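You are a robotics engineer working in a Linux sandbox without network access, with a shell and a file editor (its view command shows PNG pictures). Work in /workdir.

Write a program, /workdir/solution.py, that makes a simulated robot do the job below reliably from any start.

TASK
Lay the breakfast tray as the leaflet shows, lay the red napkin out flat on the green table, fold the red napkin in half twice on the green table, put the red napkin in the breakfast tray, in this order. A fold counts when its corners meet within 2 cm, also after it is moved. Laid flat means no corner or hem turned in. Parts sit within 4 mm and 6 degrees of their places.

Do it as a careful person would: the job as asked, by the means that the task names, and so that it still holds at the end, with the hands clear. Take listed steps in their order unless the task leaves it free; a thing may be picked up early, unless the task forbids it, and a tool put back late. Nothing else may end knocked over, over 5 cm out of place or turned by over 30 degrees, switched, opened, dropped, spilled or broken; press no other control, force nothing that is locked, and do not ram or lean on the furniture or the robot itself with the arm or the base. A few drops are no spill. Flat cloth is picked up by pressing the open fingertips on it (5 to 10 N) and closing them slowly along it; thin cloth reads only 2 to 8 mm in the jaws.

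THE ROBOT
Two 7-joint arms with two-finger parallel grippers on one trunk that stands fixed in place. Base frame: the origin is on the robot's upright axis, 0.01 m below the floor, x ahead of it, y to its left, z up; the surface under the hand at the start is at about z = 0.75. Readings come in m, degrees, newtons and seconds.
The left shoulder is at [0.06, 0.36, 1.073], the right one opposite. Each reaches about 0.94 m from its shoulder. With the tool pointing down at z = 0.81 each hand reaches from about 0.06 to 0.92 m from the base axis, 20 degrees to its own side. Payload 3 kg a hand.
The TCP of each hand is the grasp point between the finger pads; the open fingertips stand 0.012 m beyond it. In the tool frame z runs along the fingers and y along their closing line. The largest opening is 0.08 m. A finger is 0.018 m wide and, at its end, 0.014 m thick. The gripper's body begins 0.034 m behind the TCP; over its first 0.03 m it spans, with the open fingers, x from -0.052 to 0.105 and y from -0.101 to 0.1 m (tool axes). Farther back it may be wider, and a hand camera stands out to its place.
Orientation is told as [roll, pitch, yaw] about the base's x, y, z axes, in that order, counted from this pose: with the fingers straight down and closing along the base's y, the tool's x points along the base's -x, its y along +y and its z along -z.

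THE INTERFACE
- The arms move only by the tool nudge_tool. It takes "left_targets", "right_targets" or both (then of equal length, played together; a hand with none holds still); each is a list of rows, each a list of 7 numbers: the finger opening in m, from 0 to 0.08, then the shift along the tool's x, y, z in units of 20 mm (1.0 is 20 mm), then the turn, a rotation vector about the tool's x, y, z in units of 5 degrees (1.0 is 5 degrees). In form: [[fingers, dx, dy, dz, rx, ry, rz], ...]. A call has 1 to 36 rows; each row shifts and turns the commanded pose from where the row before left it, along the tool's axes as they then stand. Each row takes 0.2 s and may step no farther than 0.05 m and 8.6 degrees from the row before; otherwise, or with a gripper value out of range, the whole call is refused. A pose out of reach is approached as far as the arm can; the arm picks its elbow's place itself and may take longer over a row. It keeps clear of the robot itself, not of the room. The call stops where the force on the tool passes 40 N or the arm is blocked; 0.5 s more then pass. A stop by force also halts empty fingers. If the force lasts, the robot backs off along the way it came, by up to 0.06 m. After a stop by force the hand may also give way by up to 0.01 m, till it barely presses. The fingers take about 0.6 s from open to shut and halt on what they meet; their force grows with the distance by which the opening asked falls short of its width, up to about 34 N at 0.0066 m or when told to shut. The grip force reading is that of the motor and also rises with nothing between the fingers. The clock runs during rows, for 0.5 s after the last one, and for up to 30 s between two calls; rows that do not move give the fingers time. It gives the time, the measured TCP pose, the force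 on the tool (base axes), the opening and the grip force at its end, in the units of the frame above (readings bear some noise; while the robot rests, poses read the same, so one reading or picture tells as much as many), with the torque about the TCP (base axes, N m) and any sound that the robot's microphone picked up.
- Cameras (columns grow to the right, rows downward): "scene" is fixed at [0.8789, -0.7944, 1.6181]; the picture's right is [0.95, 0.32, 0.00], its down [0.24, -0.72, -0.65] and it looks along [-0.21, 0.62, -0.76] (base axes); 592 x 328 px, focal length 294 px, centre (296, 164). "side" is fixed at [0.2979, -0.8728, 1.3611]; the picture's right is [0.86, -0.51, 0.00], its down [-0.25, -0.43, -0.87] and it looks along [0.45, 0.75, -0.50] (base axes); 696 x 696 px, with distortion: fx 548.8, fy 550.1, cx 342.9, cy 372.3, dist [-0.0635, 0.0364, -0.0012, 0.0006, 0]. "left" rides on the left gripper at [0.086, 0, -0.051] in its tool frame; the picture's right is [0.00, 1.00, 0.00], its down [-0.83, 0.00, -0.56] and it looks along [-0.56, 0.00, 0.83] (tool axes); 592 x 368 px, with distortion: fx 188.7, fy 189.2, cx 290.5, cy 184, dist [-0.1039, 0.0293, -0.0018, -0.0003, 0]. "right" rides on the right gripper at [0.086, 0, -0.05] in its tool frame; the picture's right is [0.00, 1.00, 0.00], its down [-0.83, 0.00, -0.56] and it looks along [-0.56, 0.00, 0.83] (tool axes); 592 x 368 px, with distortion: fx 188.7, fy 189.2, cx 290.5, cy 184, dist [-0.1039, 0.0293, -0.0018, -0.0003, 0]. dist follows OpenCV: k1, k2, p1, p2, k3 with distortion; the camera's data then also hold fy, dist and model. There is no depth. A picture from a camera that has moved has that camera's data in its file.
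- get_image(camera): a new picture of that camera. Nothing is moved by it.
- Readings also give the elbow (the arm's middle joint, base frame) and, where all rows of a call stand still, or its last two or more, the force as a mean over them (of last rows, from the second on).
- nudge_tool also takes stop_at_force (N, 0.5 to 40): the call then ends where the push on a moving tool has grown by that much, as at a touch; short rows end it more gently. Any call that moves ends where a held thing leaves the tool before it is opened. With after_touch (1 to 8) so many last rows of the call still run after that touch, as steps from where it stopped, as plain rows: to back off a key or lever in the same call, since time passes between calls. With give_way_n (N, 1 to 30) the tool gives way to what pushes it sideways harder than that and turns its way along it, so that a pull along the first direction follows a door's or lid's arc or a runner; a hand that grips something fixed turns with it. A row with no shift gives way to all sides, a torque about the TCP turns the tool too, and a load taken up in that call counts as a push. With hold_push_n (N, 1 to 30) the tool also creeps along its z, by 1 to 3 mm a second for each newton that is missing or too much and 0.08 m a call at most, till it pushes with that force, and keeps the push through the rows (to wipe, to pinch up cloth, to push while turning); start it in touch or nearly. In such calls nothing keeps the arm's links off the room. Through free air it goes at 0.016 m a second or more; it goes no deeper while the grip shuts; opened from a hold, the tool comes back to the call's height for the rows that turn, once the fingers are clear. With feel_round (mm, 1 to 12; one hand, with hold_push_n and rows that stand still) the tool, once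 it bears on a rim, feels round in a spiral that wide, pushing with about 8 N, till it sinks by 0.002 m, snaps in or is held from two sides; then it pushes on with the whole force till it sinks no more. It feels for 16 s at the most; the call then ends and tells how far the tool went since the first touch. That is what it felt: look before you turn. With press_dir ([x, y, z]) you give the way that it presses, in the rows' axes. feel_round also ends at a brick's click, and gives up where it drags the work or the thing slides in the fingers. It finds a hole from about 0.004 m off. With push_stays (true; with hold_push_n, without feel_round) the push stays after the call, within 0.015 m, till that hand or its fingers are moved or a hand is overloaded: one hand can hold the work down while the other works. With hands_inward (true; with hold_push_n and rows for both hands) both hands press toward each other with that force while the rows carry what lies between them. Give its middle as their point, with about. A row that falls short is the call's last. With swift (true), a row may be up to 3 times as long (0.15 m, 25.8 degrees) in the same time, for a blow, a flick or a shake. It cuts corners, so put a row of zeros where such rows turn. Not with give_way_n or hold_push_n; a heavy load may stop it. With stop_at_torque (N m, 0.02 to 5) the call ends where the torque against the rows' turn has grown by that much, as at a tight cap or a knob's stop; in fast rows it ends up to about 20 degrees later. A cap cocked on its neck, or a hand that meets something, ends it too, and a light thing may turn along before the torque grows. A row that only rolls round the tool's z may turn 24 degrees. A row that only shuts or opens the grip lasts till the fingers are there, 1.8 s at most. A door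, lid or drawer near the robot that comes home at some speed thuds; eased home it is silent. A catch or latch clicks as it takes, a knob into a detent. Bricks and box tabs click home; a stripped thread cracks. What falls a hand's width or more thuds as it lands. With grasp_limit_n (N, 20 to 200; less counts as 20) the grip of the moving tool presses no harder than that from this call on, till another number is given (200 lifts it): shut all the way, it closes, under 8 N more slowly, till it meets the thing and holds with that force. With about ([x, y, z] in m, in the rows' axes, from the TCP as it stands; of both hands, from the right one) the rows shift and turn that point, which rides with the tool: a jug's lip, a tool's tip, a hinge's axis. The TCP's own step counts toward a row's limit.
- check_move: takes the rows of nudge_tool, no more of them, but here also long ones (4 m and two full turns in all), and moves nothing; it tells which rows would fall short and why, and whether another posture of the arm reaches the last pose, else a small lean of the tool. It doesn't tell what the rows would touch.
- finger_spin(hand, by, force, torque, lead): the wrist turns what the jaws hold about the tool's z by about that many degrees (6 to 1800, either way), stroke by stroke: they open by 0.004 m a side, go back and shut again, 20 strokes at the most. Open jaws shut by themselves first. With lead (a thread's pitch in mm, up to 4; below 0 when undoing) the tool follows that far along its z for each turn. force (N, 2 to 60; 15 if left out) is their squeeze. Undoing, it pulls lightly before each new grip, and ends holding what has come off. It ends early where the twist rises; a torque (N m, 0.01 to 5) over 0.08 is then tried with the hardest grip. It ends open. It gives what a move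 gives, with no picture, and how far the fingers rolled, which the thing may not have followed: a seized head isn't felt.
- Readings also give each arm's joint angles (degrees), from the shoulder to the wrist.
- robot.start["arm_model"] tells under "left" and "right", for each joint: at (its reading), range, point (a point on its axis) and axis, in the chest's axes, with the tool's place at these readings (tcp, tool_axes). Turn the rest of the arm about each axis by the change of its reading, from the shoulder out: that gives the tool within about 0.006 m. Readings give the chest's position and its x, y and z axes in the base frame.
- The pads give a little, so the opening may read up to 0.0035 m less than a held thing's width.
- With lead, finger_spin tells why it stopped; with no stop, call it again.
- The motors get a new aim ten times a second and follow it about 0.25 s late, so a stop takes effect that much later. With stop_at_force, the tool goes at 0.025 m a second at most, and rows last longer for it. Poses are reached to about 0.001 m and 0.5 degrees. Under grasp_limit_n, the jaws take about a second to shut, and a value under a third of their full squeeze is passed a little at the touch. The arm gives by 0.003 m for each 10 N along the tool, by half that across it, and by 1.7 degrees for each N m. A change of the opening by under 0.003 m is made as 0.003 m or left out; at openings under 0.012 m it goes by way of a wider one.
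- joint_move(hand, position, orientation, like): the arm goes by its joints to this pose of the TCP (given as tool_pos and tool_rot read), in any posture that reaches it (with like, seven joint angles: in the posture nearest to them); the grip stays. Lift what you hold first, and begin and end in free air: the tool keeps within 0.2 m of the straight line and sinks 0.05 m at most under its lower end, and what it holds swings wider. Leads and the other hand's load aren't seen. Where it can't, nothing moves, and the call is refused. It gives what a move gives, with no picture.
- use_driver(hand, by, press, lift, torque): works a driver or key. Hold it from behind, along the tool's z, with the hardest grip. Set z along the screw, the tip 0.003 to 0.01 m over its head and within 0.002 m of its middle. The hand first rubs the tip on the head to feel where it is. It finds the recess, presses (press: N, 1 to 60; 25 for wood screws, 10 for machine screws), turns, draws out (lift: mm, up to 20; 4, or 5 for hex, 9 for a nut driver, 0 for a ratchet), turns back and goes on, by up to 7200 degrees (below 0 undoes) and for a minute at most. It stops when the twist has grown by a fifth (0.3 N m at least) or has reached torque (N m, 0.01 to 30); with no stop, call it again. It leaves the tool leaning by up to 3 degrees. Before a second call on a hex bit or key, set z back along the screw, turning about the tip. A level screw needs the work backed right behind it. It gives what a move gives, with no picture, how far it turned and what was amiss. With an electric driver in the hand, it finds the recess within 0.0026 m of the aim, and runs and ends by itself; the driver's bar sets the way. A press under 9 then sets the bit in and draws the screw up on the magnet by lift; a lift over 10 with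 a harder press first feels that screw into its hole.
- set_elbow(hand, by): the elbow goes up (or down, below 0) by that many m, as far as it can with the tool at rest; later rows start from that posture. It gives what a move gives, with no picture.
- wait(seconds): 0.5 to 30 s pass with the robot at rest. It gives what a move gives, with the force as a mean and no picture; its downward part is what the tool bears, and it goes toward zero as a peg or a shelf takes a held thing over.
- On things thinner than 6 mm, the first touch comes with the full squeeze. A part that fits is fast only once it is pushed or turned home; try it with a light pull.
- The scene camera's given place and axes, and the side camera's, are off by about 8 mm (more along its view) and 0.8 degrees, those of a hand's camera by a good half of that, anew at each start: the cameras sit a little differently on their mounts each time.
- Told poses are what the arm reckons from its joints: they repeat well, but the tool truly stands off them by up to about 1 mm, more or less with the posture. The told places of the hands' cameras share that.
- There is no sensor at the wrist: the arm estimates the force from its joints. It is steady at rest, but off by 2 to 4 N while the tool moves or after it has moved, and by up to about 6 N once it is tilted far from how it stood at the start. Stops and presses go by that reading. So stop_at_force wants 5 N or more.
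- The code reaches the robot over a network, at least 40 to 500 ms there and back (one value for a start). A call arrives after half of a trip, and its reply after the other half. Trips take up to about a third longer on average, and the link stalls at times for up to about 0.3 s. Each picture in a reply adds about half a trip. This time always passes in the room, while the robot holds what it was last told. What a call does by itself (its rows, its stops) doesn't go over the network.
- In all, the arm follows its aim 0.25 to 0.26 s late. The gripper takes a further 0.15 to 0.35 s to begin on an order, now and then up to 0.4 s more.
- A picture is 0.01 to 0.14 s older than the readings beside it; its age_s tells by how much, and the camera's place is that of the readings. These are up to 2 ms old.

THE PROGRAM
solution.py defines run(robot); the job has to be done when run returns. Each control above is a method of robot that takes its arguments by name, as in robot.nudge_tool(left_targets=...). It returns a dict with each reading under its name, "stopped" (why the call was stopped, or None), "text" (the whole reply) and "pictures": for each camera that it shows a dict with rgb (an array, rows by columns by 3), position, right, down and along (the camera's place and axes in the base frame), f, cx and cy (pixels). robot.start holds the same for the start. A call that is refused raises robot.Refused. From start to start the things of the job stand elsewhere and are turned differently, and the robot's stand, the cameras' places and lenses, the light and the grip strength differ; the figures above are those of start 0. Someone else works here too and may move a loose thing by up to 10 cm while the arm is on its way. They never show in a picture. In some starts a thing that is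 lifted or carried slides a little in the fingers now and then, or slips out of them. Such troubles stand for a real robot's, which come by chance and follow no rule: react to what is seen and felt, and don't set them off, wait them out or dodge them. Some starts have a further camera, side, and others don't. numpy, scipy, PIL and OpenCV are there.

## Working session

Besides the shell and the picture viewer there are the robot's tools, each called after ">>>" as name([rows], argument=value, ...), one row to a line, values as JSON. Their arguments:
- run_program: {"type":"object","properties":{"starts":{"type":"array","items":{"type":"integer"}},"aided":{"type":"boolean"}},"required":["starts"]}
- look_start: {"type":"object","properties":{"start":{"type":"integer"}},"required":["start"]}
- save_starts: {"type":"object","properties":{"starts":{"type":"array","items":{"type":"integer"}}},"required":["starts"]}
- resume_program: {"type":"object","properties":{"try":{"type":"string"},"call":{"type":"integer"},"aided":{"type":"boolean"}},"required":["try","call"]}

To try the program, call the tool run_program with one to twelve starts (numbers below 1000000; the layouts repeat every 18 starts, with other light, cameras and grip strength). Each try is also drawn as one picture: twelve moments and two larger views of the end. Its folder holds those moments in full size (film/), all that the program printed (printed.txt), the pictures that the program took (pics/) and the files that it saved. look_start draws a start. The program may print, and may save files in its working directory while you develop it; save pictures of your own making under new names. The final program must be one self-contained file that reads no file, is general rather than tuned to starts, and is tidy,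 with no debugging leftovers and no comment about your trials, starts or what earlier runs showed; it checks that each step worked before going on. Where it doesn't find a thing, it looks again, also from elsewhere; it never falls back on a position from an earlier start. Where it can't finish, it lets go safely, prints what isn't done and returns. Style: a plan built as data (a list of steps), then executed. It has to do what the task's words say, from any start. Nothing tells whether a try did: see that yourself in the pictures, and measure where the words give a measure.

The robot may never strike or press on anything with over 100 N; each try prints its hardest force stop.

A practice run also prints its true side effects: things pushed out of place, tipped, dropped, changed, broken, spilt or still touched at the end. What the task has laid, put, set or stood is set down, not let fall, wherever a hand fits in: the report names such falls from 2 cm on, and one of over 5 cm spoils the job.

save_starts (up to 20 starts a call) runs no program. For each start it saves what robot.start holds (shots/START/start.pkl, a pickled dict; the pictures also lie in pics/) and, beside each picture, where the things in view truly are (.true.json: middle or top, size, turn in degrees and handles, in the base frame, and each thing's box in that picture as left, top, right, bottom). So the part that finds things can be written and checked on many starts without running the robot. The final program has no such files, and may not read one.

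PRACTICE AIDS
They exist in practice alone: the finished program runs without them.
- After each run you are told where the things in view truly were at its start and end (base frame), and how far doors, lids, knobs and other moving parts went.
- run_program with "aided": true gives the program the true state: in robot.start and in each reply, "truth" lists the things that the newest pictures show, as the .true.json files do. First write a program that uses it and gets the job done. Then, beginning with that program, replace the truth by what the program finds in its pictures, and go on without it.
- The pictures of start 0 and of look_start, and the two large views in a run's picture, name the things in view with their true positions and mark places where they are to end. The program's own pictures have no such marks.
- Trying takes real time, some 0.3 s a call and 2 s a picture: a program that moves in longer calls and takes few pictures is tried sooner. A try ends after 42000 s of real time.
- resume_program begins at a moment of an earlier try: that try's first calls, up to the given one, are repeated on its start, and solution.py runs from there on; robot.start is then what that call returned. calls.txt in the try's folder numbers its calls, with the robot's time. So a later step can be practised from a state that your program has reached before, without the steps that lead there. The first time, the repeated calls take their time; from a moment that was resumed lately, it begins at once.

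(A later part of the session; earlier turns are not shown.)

```bash
cd /workdir && cat src/93_tray.py src/95_plan.py; cat src/80_cloth.py
```

```text
# ---------------------------------------------------------------- putting the napkin in the tray

PACKET_REACH = 0.13
TIP_LENGTH = 0.021


def packet_frame(bench, sheet):
    """The twice folded napkin's frame: under its middle, x toward the tip in which the creases meet."""
    return napkin_frame(bench, sheet, NAPKIN / 2, NAPKIN / 2, 0.04)[0] @ level_frame([0, 0, 0], -45)


def look_down(bench, where):
    """Look straight down on this frame with the right hand's camera."""
    yaw = bearing(bench.tray[:, 0]) + 45
    bench.arms.gap["right"] = OPEN
    bench.send("right", pose(at_height(where[:3, 3], bench.top + 0.2) + 0.055 * heading(yaw), yaw, 20))
    return [bench.arms.look("right")]


def slide_packet(bench, packet, *goals):
    """Press on the middle of the folded napkin, which holds its layers together, and slide it through these frames."""
    def comfort(hand):
        stretches = [norm(bench.arms.outward(hand, where[:3, 3])) for where in (packet, *goals)]
        return min(min(stretches) - EASY_RANGE[0], EASY_RANGE[1] - max(stretches), 0.05) - 0.03 * SIDE[hand]

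    hand, turn = max(HANDS, key=comfort), bearing((goals[-1] @ inverse(packet))[:, 0])
    press = Lift(bench, {hand: Pinch(pose(packet[:3, 3] + UP * FINGERTIP, MIDDLE_YAW[hand] - turn / 2), OPEN)}, 0)
    press.get_ready(ELBOW_OUT)
    press.press_and_slide({hand: [goal @ inverse(packet) for goal in goals]})
    bench.napkin, bench.facing = goals[-1][:3, 3], bench.facing + turn


def draw_over_rim(bench, sheet, entered):
    """Take the folded napkin's tip, where all layers hang together, from both sides and draw it low into the tray."""
    way = bearing(entered[:, 0])
    edge = placed(inverse(entered), sheet.edge)
    along = edge[:, 0].max() - TIP_LENGTH
    across = edge[edge[:, 0] > along - 0.01, 1]
    site = at_height(placed(entered, [along, (across.min() + across.max()) / 2, 0]), bench.top + FINGERTIP)
    lift = Lift(bench, {"right": Pinch(pose(site, way + 180), OPEN)}, way)
    lift.get_ready(ELBOW_OUT)
    lift.take(Lift.nip)
    end = np.r_[placed(entered, [PACKET_REACH - TIP_LENGTH - 0.005, 0, 0])[:2], TRAY_FLOOR + 0.022, way]
    left = norm((end - lift.place)[:2])
    lift.lead(behind(lift.place, 0, 0.04), behind(end, 0.8 * left, 0.065), behind(end, 0.45 * left, 0.065),
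              behind(end, 0.15 * left, 0.045), end, speed=0.05)
    lift.check()
    bench.arms.jaws({"right": OPEN}, 4)
    lift.rise()


def by_the_bed(bench, inward=0.0, aside=0.0, turn=0.0):
    """A frame near the middle of the tray's bed; its x points the way that the napkin comes in."""
    return bench.tray @ level_frame([TRAY_BED[0], 0, 0], -90) @ level_frame([inward, aside, 0], turn)


def put_napkin_in_tray(bench):
    """Slide the folded napkin up to the tray, draw it in tip first and turn it square, so that no layer hangs free."""
    packet = packet_frame(bench, look_at_napkin(bench))
    bench.follow_tray(look_down(bench, by_the_bed(bench)))
    progress = (inverse(by_the_bed(bench)) @ packet)[0, 3]
    if progress < -TRAY_HALF[1] - NAPKIN / 4:
        waiting = by_the_bed(bench, -TRAY_HALF[1] - 0.04 - PACKET_REACH, -0.01)
        slide_packet(bench, packet, waiting)
        packet = waiting
    if progress < -0.04:
        draw_over_rim(bench, Sheet(bench, look_down(bench, packet)), by_the_bed(bench, -0.01, -0.01))
    for _ in range(3):
        sheet = Sheet(bench, look_down(bench, by_the_bed(bench)), TRAY_FLOOR)
        bench.follow_tray(sheet.views)
        packet = packet_frame(bench, sheet)
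        if abs(placed(inverse(by_the_bed(bench)), sheet.edge)[:, :2]).max() < TRAY_HALF[1]:
            return judge_fold(bench, sheet, SECOND_FOLD)
        goal = by_the_bed(bench, turn=45)
        turn = bearing((goal @ inverse(packet))[:, 0])
        slide_packet(bench, packet, packet @ level_frame([0, 0, 0], 0.7 * turn), goal)
    raise Undone("the napkin does not lie within the tray")


# ---------------------------------------------------------------- the plan

Step = namedtuple("Step", "name action arguments attempts")

PLAN = [
    Step("find the table and the tray", Bench.get_bearings, (), 3),
    Step("stand the juice glass in the tray", lay_part, (GLASS, 0), 10),
    Step("stand the egg cup in the tray", lay_part, (CUP, 1), 10),
    Step("stand the honey jar in the tray", lay_part, (JAR, 2), 10),
    Step("stand the salt shaker in the tray", lay_part, (SHAKER, 3), 10),
    Step("set the egg in its cup", lay_part, (EGG, CUP), 10),
    Step("chart the cleared table", Bench.survey, (STANDPOINTS[0],), 3),
    Step("lay the napkin out flat", spread_napkin, (), 100),
    Step("fold the napkin in half", fold_napkin, (FIRST_FOLD,), 30),
    Step("check the first fold", check_fold, (FIRST_FOLD,), 30),
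    Step("fold the napkin in half again", fold_napkin, (SECOND_FOLD,), 40),
    Step("check the second fold", check_fold, (SECOND_FOLD,), 30),
    Step("put the napkin in the tray", put_napkin_in_tray, (), 20),
]
PATIENCE = 14000


def free_hands(bench):
    """Set down whatever the hands still hold, open them and raise them clear."""
    arms = bench.arms
    if bench.table is None:
        return
    arms.rest(1.0)
    holding = [hand for hand in HANDS if arms.gap[hand] == 0 and arms.opening(hand) > 0.001]
    if holding and bench.napkin is not None:
        middle = np.mean([arms.aim[hand][:3] for hand in holding], axis=0)
        if middle[2] > bench.top + OVER_THINGS:
            arms.follow({hand: [arms.aim[hand] + np.r_[(bench.napkin - middle)[:2], 0, 0, 0, 0]] for hand in holding}, 0.1)
    if holding:
        arms.follow({hand: [at_height(arms.aim[hand], min(arms.aim[hand][2], bench.top + 0.04))] for hand in holding},
                    0.025, stop_at_force=8)
    shut = [hand for hand in HANDS if arms.gap[hand] <= LOOSE_GAP]
    if shut:
        arms.jaws({hand: min(arms.opening(hand) + 0.025, OPEN) for hand in shut}, 3)
    arms.follow({hand: [bench.aloft(hand, arms.aim[hand], OVER_THINGS)] for hand in HANDS}, 0.1)


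def run(robot):
    bench = Bench(robot)
    attempts, current = [0] * len(PLAN), 0
    while current < len(PLAN) and attempts[current] < PLAN[current].attempts and bench.arms.state["time_s"] < PATIENCE:
        step = PLAN[current]
        attempts[current] += 1
        try:
            step.action(bench, *step.arguments)
            current += 1
        except (Setback, robot.Refused) as trouble:
            print(f"{step.name}: {trouble}")
            free_hands(bench)
            if isinstance(trouble, Blocked) and bench.heights is not None:
                bench.untangle()
            if isinstance(trouble, Undone):
                current = [step.action for step in PLAN].index(spread_napkin)
    if bench.table is not None:
        bench.arms.follow({hand: bench.route(hand, bench.parked(hand), OVER_THINGS) for hand in HANDS}, 0.24)
    for step in PLAN[current:]:
        print("not done:", step.name)
# ---------------------------------------------------------------- seeing the napkin

NAPKIN, DIAGONAL = 0.368, 0.52
EDGE_STEP = 0.002
SQUARE_ENOUGH = 0.3

# A corner's sides are the directions in which the outline leaves it: onward and backward.
# Its squareness, from 0 to 1, is how much it looks like one of the napkin's own corners lying flat.
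Corner = namedtuple("Corner", "point sides squareness")
# A quadrangle's corners are front left, back left, back right and front right; each side follows its corner.
# Its tips are the outline's farthest points toward them. The outline strays that far from its sides,
# and by its bluntness from its corners.
Quadrangle = namedtuple("Quadrangle", "corners sides tips stray bluntness")


def line_through(points):
    middle = points.mean(axis=0)
    direction = np.linalg.svd(points - middle, full_matrices=False)[2][0]
    return middle, direction * np.sign(direction @ (points[-1] - points[0]))


def crossing(first, second):
    """Where two lines meet, each a point and a direction."""
    (a, along_a), (b, along_b) = first, second
    return a + along_a * np.linalg.lstsq(np.c_[along_a, -along_b], b - a, rcond=None)[0][0]


class Sheet:
    """The napkin's outline as it shows from above."""

    def __init__(self, bench, views, height=0.0):
        surface = shifted(bench.table, [0, 0, height + 0.002, 0, 0, 0])
        self.views = views
        self.chart = chart = Chart(views, surface, bench.table_half + 0.05, 0.002)
        red = chart.opened(chart.closest["red"] & ~chart.bare, 0.002)
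        blurred = chart.closest["wood"] & (chart.distance_to(chart.bare) < 0.007) & (chart.distance_to(red) < 0.007)
        cloth = (red | blurred) & (bench.within_edges(chart.points) > -0.004)
        found = patches(ndimage.binary_fill_holes(~chart.opened(~cloth, 0.004)))
        if not found or found[0].sum() * chart.cell ** 2 < 0.05 * NAPKIN ** 2:
            raise Setback("the napkin is not in view")
        self.mask = found[0]
        self.openness = self.mask.sum() * (chart.cell / NAPKIN) ** 2
        self.middle = at_height(chart.points[self.mask].mean(axis=0), bench.top)
        self.edge = self.sharpened(self.traced())
        self.depth = chart.depth_in(self.mask)
        shade = np.log(chart.rgb[..., 0] + 10)
        self.creases = abs(cv2.GaussianBlur(shade, (0, 0), 1) - cv2.GaussianBlur(shade, (0, 0), 2))
        angles = angle_between(*(np.roll(self.edge, k, axis=0) - self.edge for k in (14, -14)))
        peaks = (angles == ndimage.minimum_filter1d(angles, 21, mode="wrap")) & (angles < 150)
        corners = [self.corner_at(k) for k in np.flatnonzero(peaks)]
        self.corners = [c for c in corners if np.cross(*c.sides)[2] > 0]

    def traced(self):
        """Evenly spaced points counter-clockwise round the mask."""
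        cells = cv2.findContours(self.mask.astype(np.uint8), cv2.RETR_EXTERNAL, cv2.CHAIN_APPROX_NONE)[0][0]
        loop = ndimage.gaussian_filter1d(self.chart.point(cells[:, 0, ::-1]), 1, axis=0, mode="wrap")
        run = np.r_[0, np.cumsum(norm(np.diff(loop, axis=0)))]
        return np.array([np.interp(np.arange(0, run[-1], EDGE_STEP), run, c) for c in loop.T]).T

    def sharpened(self, edge):
        """The outline moved to where the colour is midway between the napkin's and that of the ground."""
        out = np.cross(unit(np.roll(edge, -2, axis=0) - np.roll(edge, 2, axis=0)), UP)
        across = edge[:, None] + out[:, None] * np.linspace(-0.0075, 0.0075, 16)[:, None]
        r, g, _ = sample(self.chart.rgb, self.chart.cells(across)[..., ::-1]).T
        redness = (r - g) / (r + g + 10)
        share = np.clip((redness - redness[-1] + 0.005) / (abs(redness[0] - redness[-1]) + 0.01), 0, 1)
        return edge + out * 0.016 * (share.mean(axis=0)[:, None] - 0.5)

    def corner_at(self, k):
        """The corner at this point of the outline, judged near its tip and, as that may be bent, farther off."""
        near = (norm(self.chart.points - self.edge[k]) < 0.08) & (self.depth > 0.009)
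        roughness = max(np.percentile(self.creases[near], 95) - 0.015, 0) if near.any() else 0.1
        readings = []
        for first, last, trust in ((4, 24, 1.0), (18, 42, 0.75)):
            runs = [self.edge[(k + way * np.arange(first, last)) % len(self.edge)] for way in (1, -1)]
            lines = [line_through(run) for run in runs]
            meeting, sides = crossing(*lines), np.array([along for _, along in lines])
            waviness = max(norm(np.cross(run - middle, along)).max() for run, (middle, along) in zip(runs, lines))
            flaws = [(angle_between(*sides) - 90) / 18, norm(meeting - self.edge[k]) / (first * EDGE_STEP),
                     waviness / 0.006, roughness / 0.025]
            squareness = trust * np.exp(-norm(flaws) ** 2)
            if squareness > SQUARE_ENOUGH or not readings:
                readings.append(Corner(meeting if squareness > SQUARE_ENOUGH else self.edge[k], sides, squareness))
        return max(readings, key=lambda corner: corner.squareness)

    def quadrangle(self, facing):
        """The four-sided figure closest to the outline, with its front about toward this heading."""
        rough, _ = self.chart.rectangle(self.mask)
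        rough = level_frame(rough[:3, 3], wrapped(bearing(rough[:, 0]), facing, 90))
        tips = [(placed(inverse(rough), self.edge) @ heading(way)).argmax() for way in (45, 135, 225, 315)]
        starts, ends, strays = [], [], []
        for first, last in zip(tips, np.roll(tips, -1)):
            side = np.roll(self.edge, -first, axis=0)[8:max((last - first) % len(self.edge) - 8, 12)]
            middle, along = line_through(side)
            out = np.cross(along, UP)
            offsets = (side - middle) @ out
            starts.append((middle + out * np.median(offsets[:20]), along))
            ends.append((middle + out * np.median(offsets[-20:]), along))
            strays.append(abs(offsets).max())
        corners = np.array([crossing(starts[k], ends[k - 1]) for k in range(4)])
        return Quadrangle(corners, norm(np.roll(corners, -1, axis=0) - corners), self.edge[tips], max(strays),
                          cdist(corners, self.edge).min(axis=1))

    def pinch_site(self, point, yaw, gap):
        """The place nearest to the point where both open fingertips stand on the cloth, or None."""
        sites = point + square_of_shifts(0.09, 0.002)
        footprint = box((-0.011, 0.011), (-gap / 2 - 0.013, gap / 2 + 0.013), (0, 0), 0.05)[::2]
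        depths = self.chart.read(self.depth, sites[:, None] + placed(level_frame([0, 0, 0], yaw), footprint))
        sites = sites[depths.min(axis=1) > 0.003]
        return sites[norm(sites - point).argmin()] if len(sites) else None


def is_flat(sheet, leeway=0.003):
    """Whether the napkin lies at its full size, with straight hems and no corner turned in.

    A corner that curls up still covers its place in a slanting view, and looks less blunt than it is.
    """
    corners, sides, _, stray, bluntness = sheet.quadrangle(0)
    spans = (sides[:2] + sides[2:]) / 2
    curls_up = sheet.chart.read(sheet.chart.count["red"], corners + 0.006 * unit(sheet.middle - corners)) > 0
    flaws = [NAPKIN - 0.002 - spans.mean(), NAPKIN - 0.005 - spans.min(), stray - 0.009,
             *bluntness - np.where(curls_up, 0.008, 0.0105)]
    return max(flaws) < leeway


def find_napkin(bench):
    for standpoints in STANDPOINTS:
        views = bench.look_around(standpoints)
        with suppress(Setback):
            return Sheet(bench, views).middle
    raise Setback("the napkin is nowhere to be seen")


def look_at_napkin(bench):
    """Look down from both sides on where the napkin was last; if it isn't there, find it and look again."""
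    arms = bench.arms
    arms.gap.update(dict.fromkeys(HANDS, OPEN))
    yaw = bearing(bench.table[:, 0])
    for _ in range(3):
        expected = find_napkin(bench) if bench.napkin is None else bench.napkin
        bench.napkin = None
        arms.raise_elbows()
        above = np.r_[np.clip(expected[:2], (0.4, -0.13), (0.66, 0.16)), bench.top + 0.36]
        bench.travel({hand: bench.reaching(hand, above + 0.19 * side * heading(yaw + 90), yaw - 90 * side)
                      for hand, side in SIDE.items()})
        sheet = Sheet(bench, [arms.look(hand) for hand in HANDS])
        bench.napkin = sheet.middle
        if norm(sheet.middle - expected) < 0.12:
            return sheet
    raise Setback("the napkin does not stay where it is")
```

```bash
cd /workdir && cat dev/ft.py dev/r7.py; cat g2.py; cat ex.sh; ls runs | tail -12
```

```text
CUR = [FIRST_FOLD]
EFS = {}
def EF(b):
    k = (id(b.chart), CUR[0].width)
    if k not in EFS: EFS[k] = folding_place(b, CUR[0])
    return EFS[k]
def mm(f, p): return (placed(inverse(f), p)[..., :2] * 1e3).round().astype(int).tolist()
trace('slide_on_table', lambda r, b, s, m: ('T0', r, round(bearing(m[:, 0])), inframe(EF(b)), rel()))
trace('bring_to_edge', lambda r, b, f, *a: ('T1', mm(EF(b), r), inframe(EF(b)), rel(), EF(b)[:3, 3].round(3).tolist()), lambda b, f, *a: CUR.__setitem__(0, f))
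def bites(b):
    out = []
    for h in HANDS:
        o = placed(inverse(tool_frame(b.arms.measured(h))), own()); x, y, z = o[norm(o).argmin()] * 1e3; out.append([round(x), round(y * SIDE[h]), round(12 - z)])
    return out
PICS = [(4,)]
def pair(b, off=0):
    for c in HANDS: zoom(b, c, np.s_[190:315, int(215 - off * SIDE[c]):int(365 - off * SIDE[c])])
_glide = Arms.glide
def _glide2(a, paths, g):
    _glide(a, paths, g); b = BENCH[-1]; _glide2.k += 1
    if _glide2.k in PICS[0] or g == 0:
        pair(b, g * 1e3); log('T2', _glide2.k, 'r%d' % a.aim['left'][3], inframe(EF(b)), gaps(b), (bites(b), joints(b)) if g == 0 else '')
Arms.glide = _glide2
FL = {}
def _planned(r, *a): FL.update(r); _glide2.k = 0; return 'T1 lean', [round(f.lean) for f in r.values()], tuple(a[2])
trace('plan_flips', _planned)
_jaws = Arms.jaws
def _jaws2(a, g, *x, **k):
    b = BENCH[-1]
    if g.get('left') == .016: pair(b); log('T3', inframe(EF(b)), gaps(b), mm(EF(b), [f.far for f in FL.values()]), bites(b), joints(b))
    _jaws(a, g, *x, **k)
Arms.jaws = _jaws2
def _folded(r, b, f): pair(b, 60); return 'T4', inframe(EF(b)), rel()
trace('fold_napkin', _folded)
_judge = judge_fold
def judge_fold(b, sheet, fold):
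    ok = False
    try: _judge(b, sheet, fold); ok = True
    finally:
        q = sheet.quadrangle(b.facing + 90); log('T5 CHECK', 1 + (fold.width < NAPKIN), ok, (q.sides * 1e3).round().astype(int), round(q.stray * 1e3), (q.bluntness * 1e3).round().astype(int), mm(EF(b), q.corners), rel())
_swing = Arms.swing
def _swing2(a, h, p, j):
    n = Spy.me.n; _swing(a, h, p, j)
    if n == Spy.me.n: log('  ! swing refused', h, j)
Arms.swing = _swing2
import resource
trace('put_napkin_in_tray', lambda r, b: ('T9 DONE', rel(), inframe(b.tray), resource.getrusage(0).ru_maxrss // 1000))
trace('slide_packet', lambda r, b, p, *g: ('T6', inframe(g[-1]), rel()))
trace('draw_over_rim', lambda r, b, s, g: ('T7', inframe(g), rel()))
trace('pull_taut', lambda r, b, e, l: (r, round(1e3 * l), rel()))
trace('turn_on_table', lambda r, b, s, t: ('TWIST', r, round(t)))
trace('hang_by_one_corner', before=lambda b, s: '')
trace('spread_napkin', lambda r, b: ('FLAT', nap(b)))
trace('hang_by_two_corners', before=lambda b, l, lane, d, taut: 'HANG2 %s %d' % ('calm' if taut else 'slack', round(lane[3])))
LIMIT = 5000
time_limit(LIMIT); retrace()
_fh = free_hands
def free_hands(b):
    _fh(b)
    if Spy.me.t > LIMIT + 50 or os.path.exists('/workdir/dev/STOP'): raise TimeUp
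run = spied(run)
"""g2.py RUN: per fold: error of the far-corner estimates, drag, and top minus bottom corners"""
import re,glob,sys,numpy as np
J=lambda a:str(np.array(a).tolist()).replace(' ','')
for f in sorted(glob.glob(f'runs/{sys.argv[1]}_start*/log.txt')):
    st=f.split('start')[1].split('/')[0]; fresh=False
    for l in open(f):
        m=re.match(r'\[(\d+) (\d+)s\] (.*)',l)
        if not m: continue
        n,t,x=m.groups(); arr=lambda:np.array(eval(x[x.index('[['):x.index(']]')+2]))
        if x.startswith("bring_to_edge ('T1'"):
            d=eval(x[14:]); o=np.array(d[2]); near=np.flatnonzero(o[:,0]<100); near=near[np.argsort(-o[near,1])]; far=np.flatnonzero(o[:,0]>100); far=far[np.argsort(-o[far,1])]; est=np.array(d[1][1])
        elif x.startswith('T3'): o3=arr(); y=x[x.index(']]')+2:]; est3=np.array(eval(y[y.index('[['):y.index(']]')+2]))
        elif x.startswith("fold_napkin ('T4'"): o4=arr(); fresh=True
        elif 'T5 CHECK' in x and fresh:
            fresh=False; F=1+(abs(o[near[0],1]-o[near[1],1])<100); chk=x[11:x.index('[[')]
            if F==1: print(st,n,'F1 est',J(est-o[far,:2]),'drag',J((o4-o)[far,:2]),'est3',J(est3-o4[far,:2]),'top',J(o4[near]-o4[far]),chk)
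            else: print(st,n,'F2 est',J(est[0]-o[far,:2]),'drag',J((o4-o)[far[0],:2]),'rel est3: low',J(o4[far]-np.r_[est3[0],0]),'top',J(o4[near]-np.r_[est3[0],0]),chk)
#!/bin/sh
# ex.sh RUN [START [from to]]
grep -hE "VARIANT|[ '][FT][0-9][ ']|Error|Setback|SETBACK|passed its|leant|CANNOT|  ! " runs/${1}_start${2:-*}/log.txt | awk -F'[[ ]' -v a=${3:-0} -v b=${4:-99999} '$2+0>=a && $2+0<=b' | sed -E "s/^\[([0-9]*) [0-9]*s\]/\1/; s/[,']//g; s/ [a-z_]* \(T/ T/; s/out of reach approached as far as the arm can/OOR/g; s/ \(1 is at the shoulder\)//g" | cut -c1-${W:-230}
145_start123
145_start125
146_start100
146_start110
146_start112
146_start114
146_start115
146_start117
146_start120
146_start122
146_start123
146_start125
```

```bash
cd /workdir && for s in 110 112 114 115 117 100 122 123 125; do echo == $s; W=260 ./ex.sh 146 $s | grep -E "T4|T5|T6|T7|T9|SETBACK|Setback|  ! " | tail -9; done; grep -n "def rel" -A6 dev/*.py | head -20
```

```text
== 110
605 T4 [[340 170 15] [357 -193 5] [357 -207 0] [339 159 13]] [364 377 11 14 353 366])
608 T5 CHECK 1 True [185 376 184 370] 1 [6 3 2 1] [[349 167] [164 165] [174 -211] [358 -203]] [364 377 11 15 353 366]
837 T4 [[358 96 3] [349 97 1] [358 96 0] [345 97 4]] [9 3 13 9 5 14])
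840 T5 CHECK 2 True [185 189 185 185] 1 [3 6 4 4] [[356 99] [171 103] [168 -86] [354 -86]] [9 3 13 9 5 14]
851 T6 [[-131 5 4] [-125 -2 1] [-131 5 0] [-123 -5 4]] [10 4 13 9 5 13])
863 T7 [[-127 10 36] [-126 4 32] [-131 8 34] [-116 -2 29]] [7 4 18 6 12 19])
871 T6 [[-129 1 11] [-127 -5 7] [-132 0 6] [-114 -12 10]] [7 6 20 7 15 22])
873 T5 CHECK 2 True [190 180 176 187] 3 [3 2 1 1] [[78 -220] [81 -410] [261 -403] [265 -227]] [7 6 20 7 15 22]
873 T9 DONE [7 6 20 7 15 22] [[-125 92 11] [-127 87 7] [-128 94 6] [-123 73 10]] 262)
== 112
946 T4 [[343 185 0] [338 183 7] [346 -183 4] [354 -183 8]] [9 368 368 366 367 9])
949 T5 CHECK 1 True [182 374 187 371] 3 [3 3 2 8] [[344 182] [162 184] [171 -190] [357 -188]] [9 368 368 366 367 9]
999 T4 [[334 119 19] [354 114 5] [354 112 3] [353 122 5]] [25 26 24 3 8 10])
1002 T5 CHECK 2 True [187 187 186 185] 1 [7 4 2 4] [[356 123] [169 118] [175 -69] [361 -62]] [25 26 24 3 8 10]
1013 T6 [[-115 -12 19] [-125 6 4] [-124 8 3] [-130 0 5]] [25 27 24 3 7 10])
1025 T7 [[-118 -1 35] [-123 11 28] [-126 13 28] [-129 6 33]] [15 18 14 3 9 9])
1033 T6 [[-116 -11 25] [-122 1 10] [-125 3 9] [-130 -5 12]] [20 23 20 4 11 10])
1035 T5 CHECK 2 True [189 185 180 194] 2 [6 0 0 1] [[70 -229] [80 -417] [265 -412] [265 -232]] [20 23 20 4 11 10]
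1035 T9 DONE [20 23 20 4 11 10] [[-124 74 25] [-119 87 10] [-120 91 9] [-129 89 12]] 264)
== 114
439 T4 [[359 181 0] [364 -189 0] [363 -184 1] [344 159 11]] [370 365 29 5 348 343])
442 T5 CHECK 1 True [180 377 185 370] 4 [4 5 3 3] [[356 183] [176 186] [180 -192] [365 -187]] [370 365 34 5 354 349]
493 T4 [[347 107 12] [354 108 0] [350 107 1] [348 87 2]] [14 11 22 4 21 20])
496 T5 CHECK 2 True [189 187 187 185] 3 [7 4 6 2] [[358 108] [169 109] [165 -78] [352 -77]] [16 13 23 4 21 20]
507 T6 [[-125 -8 13] [-131 -2 0] [-128 -5 1] [-113 9 2]] [16 13 23 4 21 20])
519 T7 [[-120 10 37] [-136 12 15] [-131 11 27] [-116 22 23]] [28 15 18 13 23 18])
527 T6 [[-118 -4 19] [-132 -1 6] [-127 -3 7] [-112 9 8]] [19 15 18 5 22 19])
529 T5 CHECK 2 True [186 179 181 193] 2 [3 3 3 8] [[81 -332] [84 -517] [262 -516] [274 -335]] [19 15 18 5 22 19]
529 T9 DONE [19 15 18 5 22 19] [[-120 80 19] [-128 92 6] [-126 88 7] [-107 86 8]] 263)
== 115
501 T4 [[362 -179 12] [363 -180 1] [348 185 1] [347 186 1]] [11 365 366 366 367 1])
504 T5 CHECK 1 True [185 376 184 373] 2 [4 4 2 6] [[348 188] [163 183] [180 -192] [364 -185]] [11 365 366 366 367 1]
558 T4 [[358 97 2] [360 97 1] [351 93 4] [366 89 8]] [2 8 13 10 12 16])
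561 T5 CHECK 2 True [188 187 185 183] 2 [6 4 4 4] [[366 93] [179 107] [170 -80] [355 -90]] [2 8 13 10 12 16]
572 T6 [[-128 -3 2] [-129 -2 1] [-121 -6 4] [-128 7 8]] [2 8 12 10 11 15])
584 T7 [[-127 -1 29] [-130 1 18] [-118 -1 30] [-123 6 36]] [12 9 11 17 20 10])
592 T6 [[-129 -6 8] [-133 -4 7] [-119 -7 12] [-127 1 14]] [5 11 9 16 11 11])
594 T5 CHECK 2 True [186 177 177 190] 3 [4 0 1 2] [[74 -369] [82 -555] [259 -551] [263 -374]] [5 11 9 16 11 11]
594 T9 DONE [5 11 9 16 11 11] [[-129 87 8] [-131 92 7] [-123 79 12] [-123 90 14]] 262)
== 117
496 T4 [[356 -186 1] [342 184 1] [347 176 2] [351 -195 1]] [370 362 10 9 379 370])
499 T5 CHECK 1 True [183 371 186 376] 3 [4 3 2 5] [[344 183] [162 179] [169 -193] [356 -193]] [370 362 10 9 379 370]
554 T4 [[346 102 1] [342 99 6] [343 102 5] [354 98 1]] [7 5 10 3 13 13])
557 T5 CHECK 2 True [191 186 184 186] 1 [5 7 4 2] [[352 102] [162 85] [178 -100] [361 -83]] [7 5 10 3 13 13]
568 T6 [[-132 -2 1] [-128 -3 6] [-129 -6 5] [-134 7 1]] [6 6 9 3 12 14])
580 T7 [[-132 -1 30] [-116 -1 28] [-122 -2 31] [-133 8 31]] [16 10 8 7 20 15])
588 T6 [[-133 -7 7] [-116 -8 12] [-123 -9 11] [-134 1 7]] [18 11 7 7 20 15])
590 T5 CHECK 2 True [190 183 182 193] 2 [6 1 1 7] [[77 -309] [87 -499] [270 -494] [270 -312]] [18 11 7 7 20 15]
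590 T9 DONE [18 11 7 7 20 15] [[-133 89 7] [-122 76 12] [-127 81 11] [-128 95 7]] 262)
== 100
662   ! nudge_tool ["right hand OOR: row 6 (row 6: the arm would meet the robots body; short by 0.005 m and 3.0 degrees)"]
663   ! nudge_tool ["left hand OOR: row 1 (row 1: the arm would meet the robots body; short by 0.006 m and 3.0 degrees)" "right hand OOR: row 1 (row 1: the arm would meet the robots body; sh
674 T4 [[370 96 5] [334 73 5] [343 99 1] [366 85 6]] [42 27 12 27 34 27])
677 T5 CHECK 2 True [190 188 192 182] 7 [9 8 5 9] [[368 97] [179 89] [191 -99] [382 -84]] [42 27 11 28 33 27]
689 T6 [[-132 6 10] [-91 -6 5] [-116 -16 1] [-121 10 9]] [42 29 11 27 33 27])
703 T7 [[-132 8 44] [-101 -4 19] [-126 -15 32] [-124 10 38]] [41 26 10 30 33 26])
712 T6 [[-127 4 22] [-90 -6 11] [-117 -16 10] [-119 6 20]] [40 25 9 29 32 24])
714 T5 CHECK 2 True [193 187 189 190] 3 [3 3 1 4] [[80 -366] [82 -559] [269 -552] [269 -363]] [40 25 9 29 32 24]
714 T9 DONE [40 25 9 29 32 24] [[-121 92 22] [-102 59 11] [-129 71 10] [-114 88 20]] 262)
== 122
509 T4 [[352 171 2] [355 163 1] [340 -198 2] [352 -199 1]] [9 370 370 362 362 12])
512 T5 CHECK 1 True [184 368 183 369] 4 [3 5 3 5] [[352 170] [169 175] [171 -193] [354 -199]] [9 370 370 362 362 12]
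719 T4 [[338 98 5] [346 98 6] [352 82 2] [350 93 1]] [8 21 13 17 8 11])
722 T5 CHECK 2 True [186 183 185 185] 3 [6 2 3 5] [[352 96] [166 81] [179 -102] [364 -88]] [8 21 13 17 8 11]
733 T6 [[-126 -9 4] [-130 -4 6] [-123 11 2] [-131 2 1]] [7 20 13 17 8 12])
745 T7 [[-118 -8 30] [-123 -2 34] [-120 12 28] [-127 0 32]] [9 20 12 16 5 14])
753 T6 [[-121 -10 11] [-127 -4 13] [-122 10 8] [-132 -2 7]] [9 21 15 16 8 15])
755 T5 CHECK 2 True [188 187 182 186] 2 [6 1 4 1] [[72 -308] [76 -495] [263 -495] [257 -313]] [9 21 15 16 8 15]
755 T9 DONE [9 21 15 16 8 15] [[-127 78 11] [-127 87 13] [-114 93 8] [-129 92 7]] 263)
== 123
1041 T4 [[350 -185 11] [344 181 18] [358 188 1] [359 -184 0]] [366 374 14 23 366 373])
1044 T5 CHECK 1 True [184 369 186 372] 3 [1 1 3 5] [[355 187] [171 184] [174 -185] [360 -186]] [366 374 14 23 366 373]
1101 T4 [[351 88 1] [355 85 2] [346 94 11] [352 96 0]] [4 13 8 15 11 13])
1104 T5 CHECK 2 True [189 184 187 185] 2 [4 6 2 6] [[354 94] [165 87] [177 -97] [364 -91]] [4 13 8 15 11 13]
1116 T6 [[-125 6 1] [-126 11 2] [-126 -1 11] [-132 2 0]] [5 12 8 15 11 12])
1128 T7 [[-127 2 32] [-125 5 31] [-123 -5 34] [-132 -4 16]] [4 8 17 11 18 20])
1137 T6 [[-126 3 10] [-123 7 11] [-121 -3 15] [-132 -1 6]] [4 10 9 11 13 15])
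1139 T5 CHECK 2 True [187 182 180 192] 3 [4 1 2 7] [[74 -293] [78 -480] [260 -477] [265 -297]] [4 10 9 11 13 15]
1139 T9 DONE [4 10 9 11 13 15] [[-121 91 10] [-117 92 11] [-122 83 15] [-129 92 6]] 265)
== 125
627 T4 [[350 -176 4] [352 182 9] [358 186 1] [353 -175 1]] [357 362 4 11 357 361])
630 T5 CHECK 1 True [184 377 184 366] 3 [4 3 3 4] [[358 187] [174 194] [166 -183] [349 -179]] [357 362 4 11 357 361]
682 T4 [[343 106 3] [340 109 4] [338 113 9] [340 112 1]] [5 10 7 7 4 8])
685 T5 CHECK 2 True [184 186 185 186] 1 [6 5 4 4] [[345 112] [162 91] [180 -94] [363 -72]] [5 10 7 7 4 8]
696 T6 [[-128 5 3] [-127 0 4] [-129 -4 9] [-130 -2 1]] [5 11 7 7 5 8])
708 T7 [[-126 2 34] [-122 -5 32] [-119 -8 36] [-133 -1 25]] [8 13 12 6 13 19])
716 T6 [[-126 1 10] [-120 -6 10] [-118 -9 18] [-128 -3 7]] [9 15 6 9 9 16])
718 T5 CHECK 2 True [186 184 179 187] 3 [5 1 2 5] [[75 -218] [80 -404] [263 -400] [262 -221]] [9 15 6 9 9 16]
718 T9 DONE [9 15 6 9 9 16] [[-122 89 10] [-123 81 10] [-124 77 18] [-127 88 7]] 261)
dev/cd.py:34:def rel():
dev/cd.py-35-    if 'red napkin' not in Spy.me.truth: return None
dev/cd.py-36-    o = own(); return (norm(o[:, None] - o) * 1e3).round().astype(int)[np.triu_indices(4, 1)].tolist()
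dev/cd.py-37-def inlift(l):
dev/cd.py-38-    if 'red napkin' not in Spy.me.truth: return None
dev/cd.py-39-    return (placed(inverse(level_frame([*l.place[:2], l.bench.top], l.place[3])), own()) * 1e3).round().astype(int).tolist()
dev/cd.py-40-def shot(b, cam):
--
dev/fx.py:50:def rel():
dev/fx.py-51-    o = own(); return (norm(o[:, None] - o) * 1e3).round().astype(int)[np.triu_indices(4, 1)].tolist()
dev/fx.py-52-def slide(b, s, th, G, back=.055, push=5):
dev/fx.py-53-    Y = bearing(b.table[:, 0]) + th; q = quad(b, s, Y); a = b.arms
dev/fx.py-54-    E = level_frame((q[0] + q[3]) / 2, bearing(q[0] - q[3]) - 90)
dev/fx.py-55-    p = pose(placed(E, [-back, 0, .02]), bearing(E[:, 0]) + 180); b.send('right', raised(p, .03))
dev/fx.py-56-    a.touch('right', raised(p, .002), 7, .02); a.jaws({'right': OPEN}, 6, slides={'right': 0}, hold_push_n=push); log('pressed', hands(b))
```

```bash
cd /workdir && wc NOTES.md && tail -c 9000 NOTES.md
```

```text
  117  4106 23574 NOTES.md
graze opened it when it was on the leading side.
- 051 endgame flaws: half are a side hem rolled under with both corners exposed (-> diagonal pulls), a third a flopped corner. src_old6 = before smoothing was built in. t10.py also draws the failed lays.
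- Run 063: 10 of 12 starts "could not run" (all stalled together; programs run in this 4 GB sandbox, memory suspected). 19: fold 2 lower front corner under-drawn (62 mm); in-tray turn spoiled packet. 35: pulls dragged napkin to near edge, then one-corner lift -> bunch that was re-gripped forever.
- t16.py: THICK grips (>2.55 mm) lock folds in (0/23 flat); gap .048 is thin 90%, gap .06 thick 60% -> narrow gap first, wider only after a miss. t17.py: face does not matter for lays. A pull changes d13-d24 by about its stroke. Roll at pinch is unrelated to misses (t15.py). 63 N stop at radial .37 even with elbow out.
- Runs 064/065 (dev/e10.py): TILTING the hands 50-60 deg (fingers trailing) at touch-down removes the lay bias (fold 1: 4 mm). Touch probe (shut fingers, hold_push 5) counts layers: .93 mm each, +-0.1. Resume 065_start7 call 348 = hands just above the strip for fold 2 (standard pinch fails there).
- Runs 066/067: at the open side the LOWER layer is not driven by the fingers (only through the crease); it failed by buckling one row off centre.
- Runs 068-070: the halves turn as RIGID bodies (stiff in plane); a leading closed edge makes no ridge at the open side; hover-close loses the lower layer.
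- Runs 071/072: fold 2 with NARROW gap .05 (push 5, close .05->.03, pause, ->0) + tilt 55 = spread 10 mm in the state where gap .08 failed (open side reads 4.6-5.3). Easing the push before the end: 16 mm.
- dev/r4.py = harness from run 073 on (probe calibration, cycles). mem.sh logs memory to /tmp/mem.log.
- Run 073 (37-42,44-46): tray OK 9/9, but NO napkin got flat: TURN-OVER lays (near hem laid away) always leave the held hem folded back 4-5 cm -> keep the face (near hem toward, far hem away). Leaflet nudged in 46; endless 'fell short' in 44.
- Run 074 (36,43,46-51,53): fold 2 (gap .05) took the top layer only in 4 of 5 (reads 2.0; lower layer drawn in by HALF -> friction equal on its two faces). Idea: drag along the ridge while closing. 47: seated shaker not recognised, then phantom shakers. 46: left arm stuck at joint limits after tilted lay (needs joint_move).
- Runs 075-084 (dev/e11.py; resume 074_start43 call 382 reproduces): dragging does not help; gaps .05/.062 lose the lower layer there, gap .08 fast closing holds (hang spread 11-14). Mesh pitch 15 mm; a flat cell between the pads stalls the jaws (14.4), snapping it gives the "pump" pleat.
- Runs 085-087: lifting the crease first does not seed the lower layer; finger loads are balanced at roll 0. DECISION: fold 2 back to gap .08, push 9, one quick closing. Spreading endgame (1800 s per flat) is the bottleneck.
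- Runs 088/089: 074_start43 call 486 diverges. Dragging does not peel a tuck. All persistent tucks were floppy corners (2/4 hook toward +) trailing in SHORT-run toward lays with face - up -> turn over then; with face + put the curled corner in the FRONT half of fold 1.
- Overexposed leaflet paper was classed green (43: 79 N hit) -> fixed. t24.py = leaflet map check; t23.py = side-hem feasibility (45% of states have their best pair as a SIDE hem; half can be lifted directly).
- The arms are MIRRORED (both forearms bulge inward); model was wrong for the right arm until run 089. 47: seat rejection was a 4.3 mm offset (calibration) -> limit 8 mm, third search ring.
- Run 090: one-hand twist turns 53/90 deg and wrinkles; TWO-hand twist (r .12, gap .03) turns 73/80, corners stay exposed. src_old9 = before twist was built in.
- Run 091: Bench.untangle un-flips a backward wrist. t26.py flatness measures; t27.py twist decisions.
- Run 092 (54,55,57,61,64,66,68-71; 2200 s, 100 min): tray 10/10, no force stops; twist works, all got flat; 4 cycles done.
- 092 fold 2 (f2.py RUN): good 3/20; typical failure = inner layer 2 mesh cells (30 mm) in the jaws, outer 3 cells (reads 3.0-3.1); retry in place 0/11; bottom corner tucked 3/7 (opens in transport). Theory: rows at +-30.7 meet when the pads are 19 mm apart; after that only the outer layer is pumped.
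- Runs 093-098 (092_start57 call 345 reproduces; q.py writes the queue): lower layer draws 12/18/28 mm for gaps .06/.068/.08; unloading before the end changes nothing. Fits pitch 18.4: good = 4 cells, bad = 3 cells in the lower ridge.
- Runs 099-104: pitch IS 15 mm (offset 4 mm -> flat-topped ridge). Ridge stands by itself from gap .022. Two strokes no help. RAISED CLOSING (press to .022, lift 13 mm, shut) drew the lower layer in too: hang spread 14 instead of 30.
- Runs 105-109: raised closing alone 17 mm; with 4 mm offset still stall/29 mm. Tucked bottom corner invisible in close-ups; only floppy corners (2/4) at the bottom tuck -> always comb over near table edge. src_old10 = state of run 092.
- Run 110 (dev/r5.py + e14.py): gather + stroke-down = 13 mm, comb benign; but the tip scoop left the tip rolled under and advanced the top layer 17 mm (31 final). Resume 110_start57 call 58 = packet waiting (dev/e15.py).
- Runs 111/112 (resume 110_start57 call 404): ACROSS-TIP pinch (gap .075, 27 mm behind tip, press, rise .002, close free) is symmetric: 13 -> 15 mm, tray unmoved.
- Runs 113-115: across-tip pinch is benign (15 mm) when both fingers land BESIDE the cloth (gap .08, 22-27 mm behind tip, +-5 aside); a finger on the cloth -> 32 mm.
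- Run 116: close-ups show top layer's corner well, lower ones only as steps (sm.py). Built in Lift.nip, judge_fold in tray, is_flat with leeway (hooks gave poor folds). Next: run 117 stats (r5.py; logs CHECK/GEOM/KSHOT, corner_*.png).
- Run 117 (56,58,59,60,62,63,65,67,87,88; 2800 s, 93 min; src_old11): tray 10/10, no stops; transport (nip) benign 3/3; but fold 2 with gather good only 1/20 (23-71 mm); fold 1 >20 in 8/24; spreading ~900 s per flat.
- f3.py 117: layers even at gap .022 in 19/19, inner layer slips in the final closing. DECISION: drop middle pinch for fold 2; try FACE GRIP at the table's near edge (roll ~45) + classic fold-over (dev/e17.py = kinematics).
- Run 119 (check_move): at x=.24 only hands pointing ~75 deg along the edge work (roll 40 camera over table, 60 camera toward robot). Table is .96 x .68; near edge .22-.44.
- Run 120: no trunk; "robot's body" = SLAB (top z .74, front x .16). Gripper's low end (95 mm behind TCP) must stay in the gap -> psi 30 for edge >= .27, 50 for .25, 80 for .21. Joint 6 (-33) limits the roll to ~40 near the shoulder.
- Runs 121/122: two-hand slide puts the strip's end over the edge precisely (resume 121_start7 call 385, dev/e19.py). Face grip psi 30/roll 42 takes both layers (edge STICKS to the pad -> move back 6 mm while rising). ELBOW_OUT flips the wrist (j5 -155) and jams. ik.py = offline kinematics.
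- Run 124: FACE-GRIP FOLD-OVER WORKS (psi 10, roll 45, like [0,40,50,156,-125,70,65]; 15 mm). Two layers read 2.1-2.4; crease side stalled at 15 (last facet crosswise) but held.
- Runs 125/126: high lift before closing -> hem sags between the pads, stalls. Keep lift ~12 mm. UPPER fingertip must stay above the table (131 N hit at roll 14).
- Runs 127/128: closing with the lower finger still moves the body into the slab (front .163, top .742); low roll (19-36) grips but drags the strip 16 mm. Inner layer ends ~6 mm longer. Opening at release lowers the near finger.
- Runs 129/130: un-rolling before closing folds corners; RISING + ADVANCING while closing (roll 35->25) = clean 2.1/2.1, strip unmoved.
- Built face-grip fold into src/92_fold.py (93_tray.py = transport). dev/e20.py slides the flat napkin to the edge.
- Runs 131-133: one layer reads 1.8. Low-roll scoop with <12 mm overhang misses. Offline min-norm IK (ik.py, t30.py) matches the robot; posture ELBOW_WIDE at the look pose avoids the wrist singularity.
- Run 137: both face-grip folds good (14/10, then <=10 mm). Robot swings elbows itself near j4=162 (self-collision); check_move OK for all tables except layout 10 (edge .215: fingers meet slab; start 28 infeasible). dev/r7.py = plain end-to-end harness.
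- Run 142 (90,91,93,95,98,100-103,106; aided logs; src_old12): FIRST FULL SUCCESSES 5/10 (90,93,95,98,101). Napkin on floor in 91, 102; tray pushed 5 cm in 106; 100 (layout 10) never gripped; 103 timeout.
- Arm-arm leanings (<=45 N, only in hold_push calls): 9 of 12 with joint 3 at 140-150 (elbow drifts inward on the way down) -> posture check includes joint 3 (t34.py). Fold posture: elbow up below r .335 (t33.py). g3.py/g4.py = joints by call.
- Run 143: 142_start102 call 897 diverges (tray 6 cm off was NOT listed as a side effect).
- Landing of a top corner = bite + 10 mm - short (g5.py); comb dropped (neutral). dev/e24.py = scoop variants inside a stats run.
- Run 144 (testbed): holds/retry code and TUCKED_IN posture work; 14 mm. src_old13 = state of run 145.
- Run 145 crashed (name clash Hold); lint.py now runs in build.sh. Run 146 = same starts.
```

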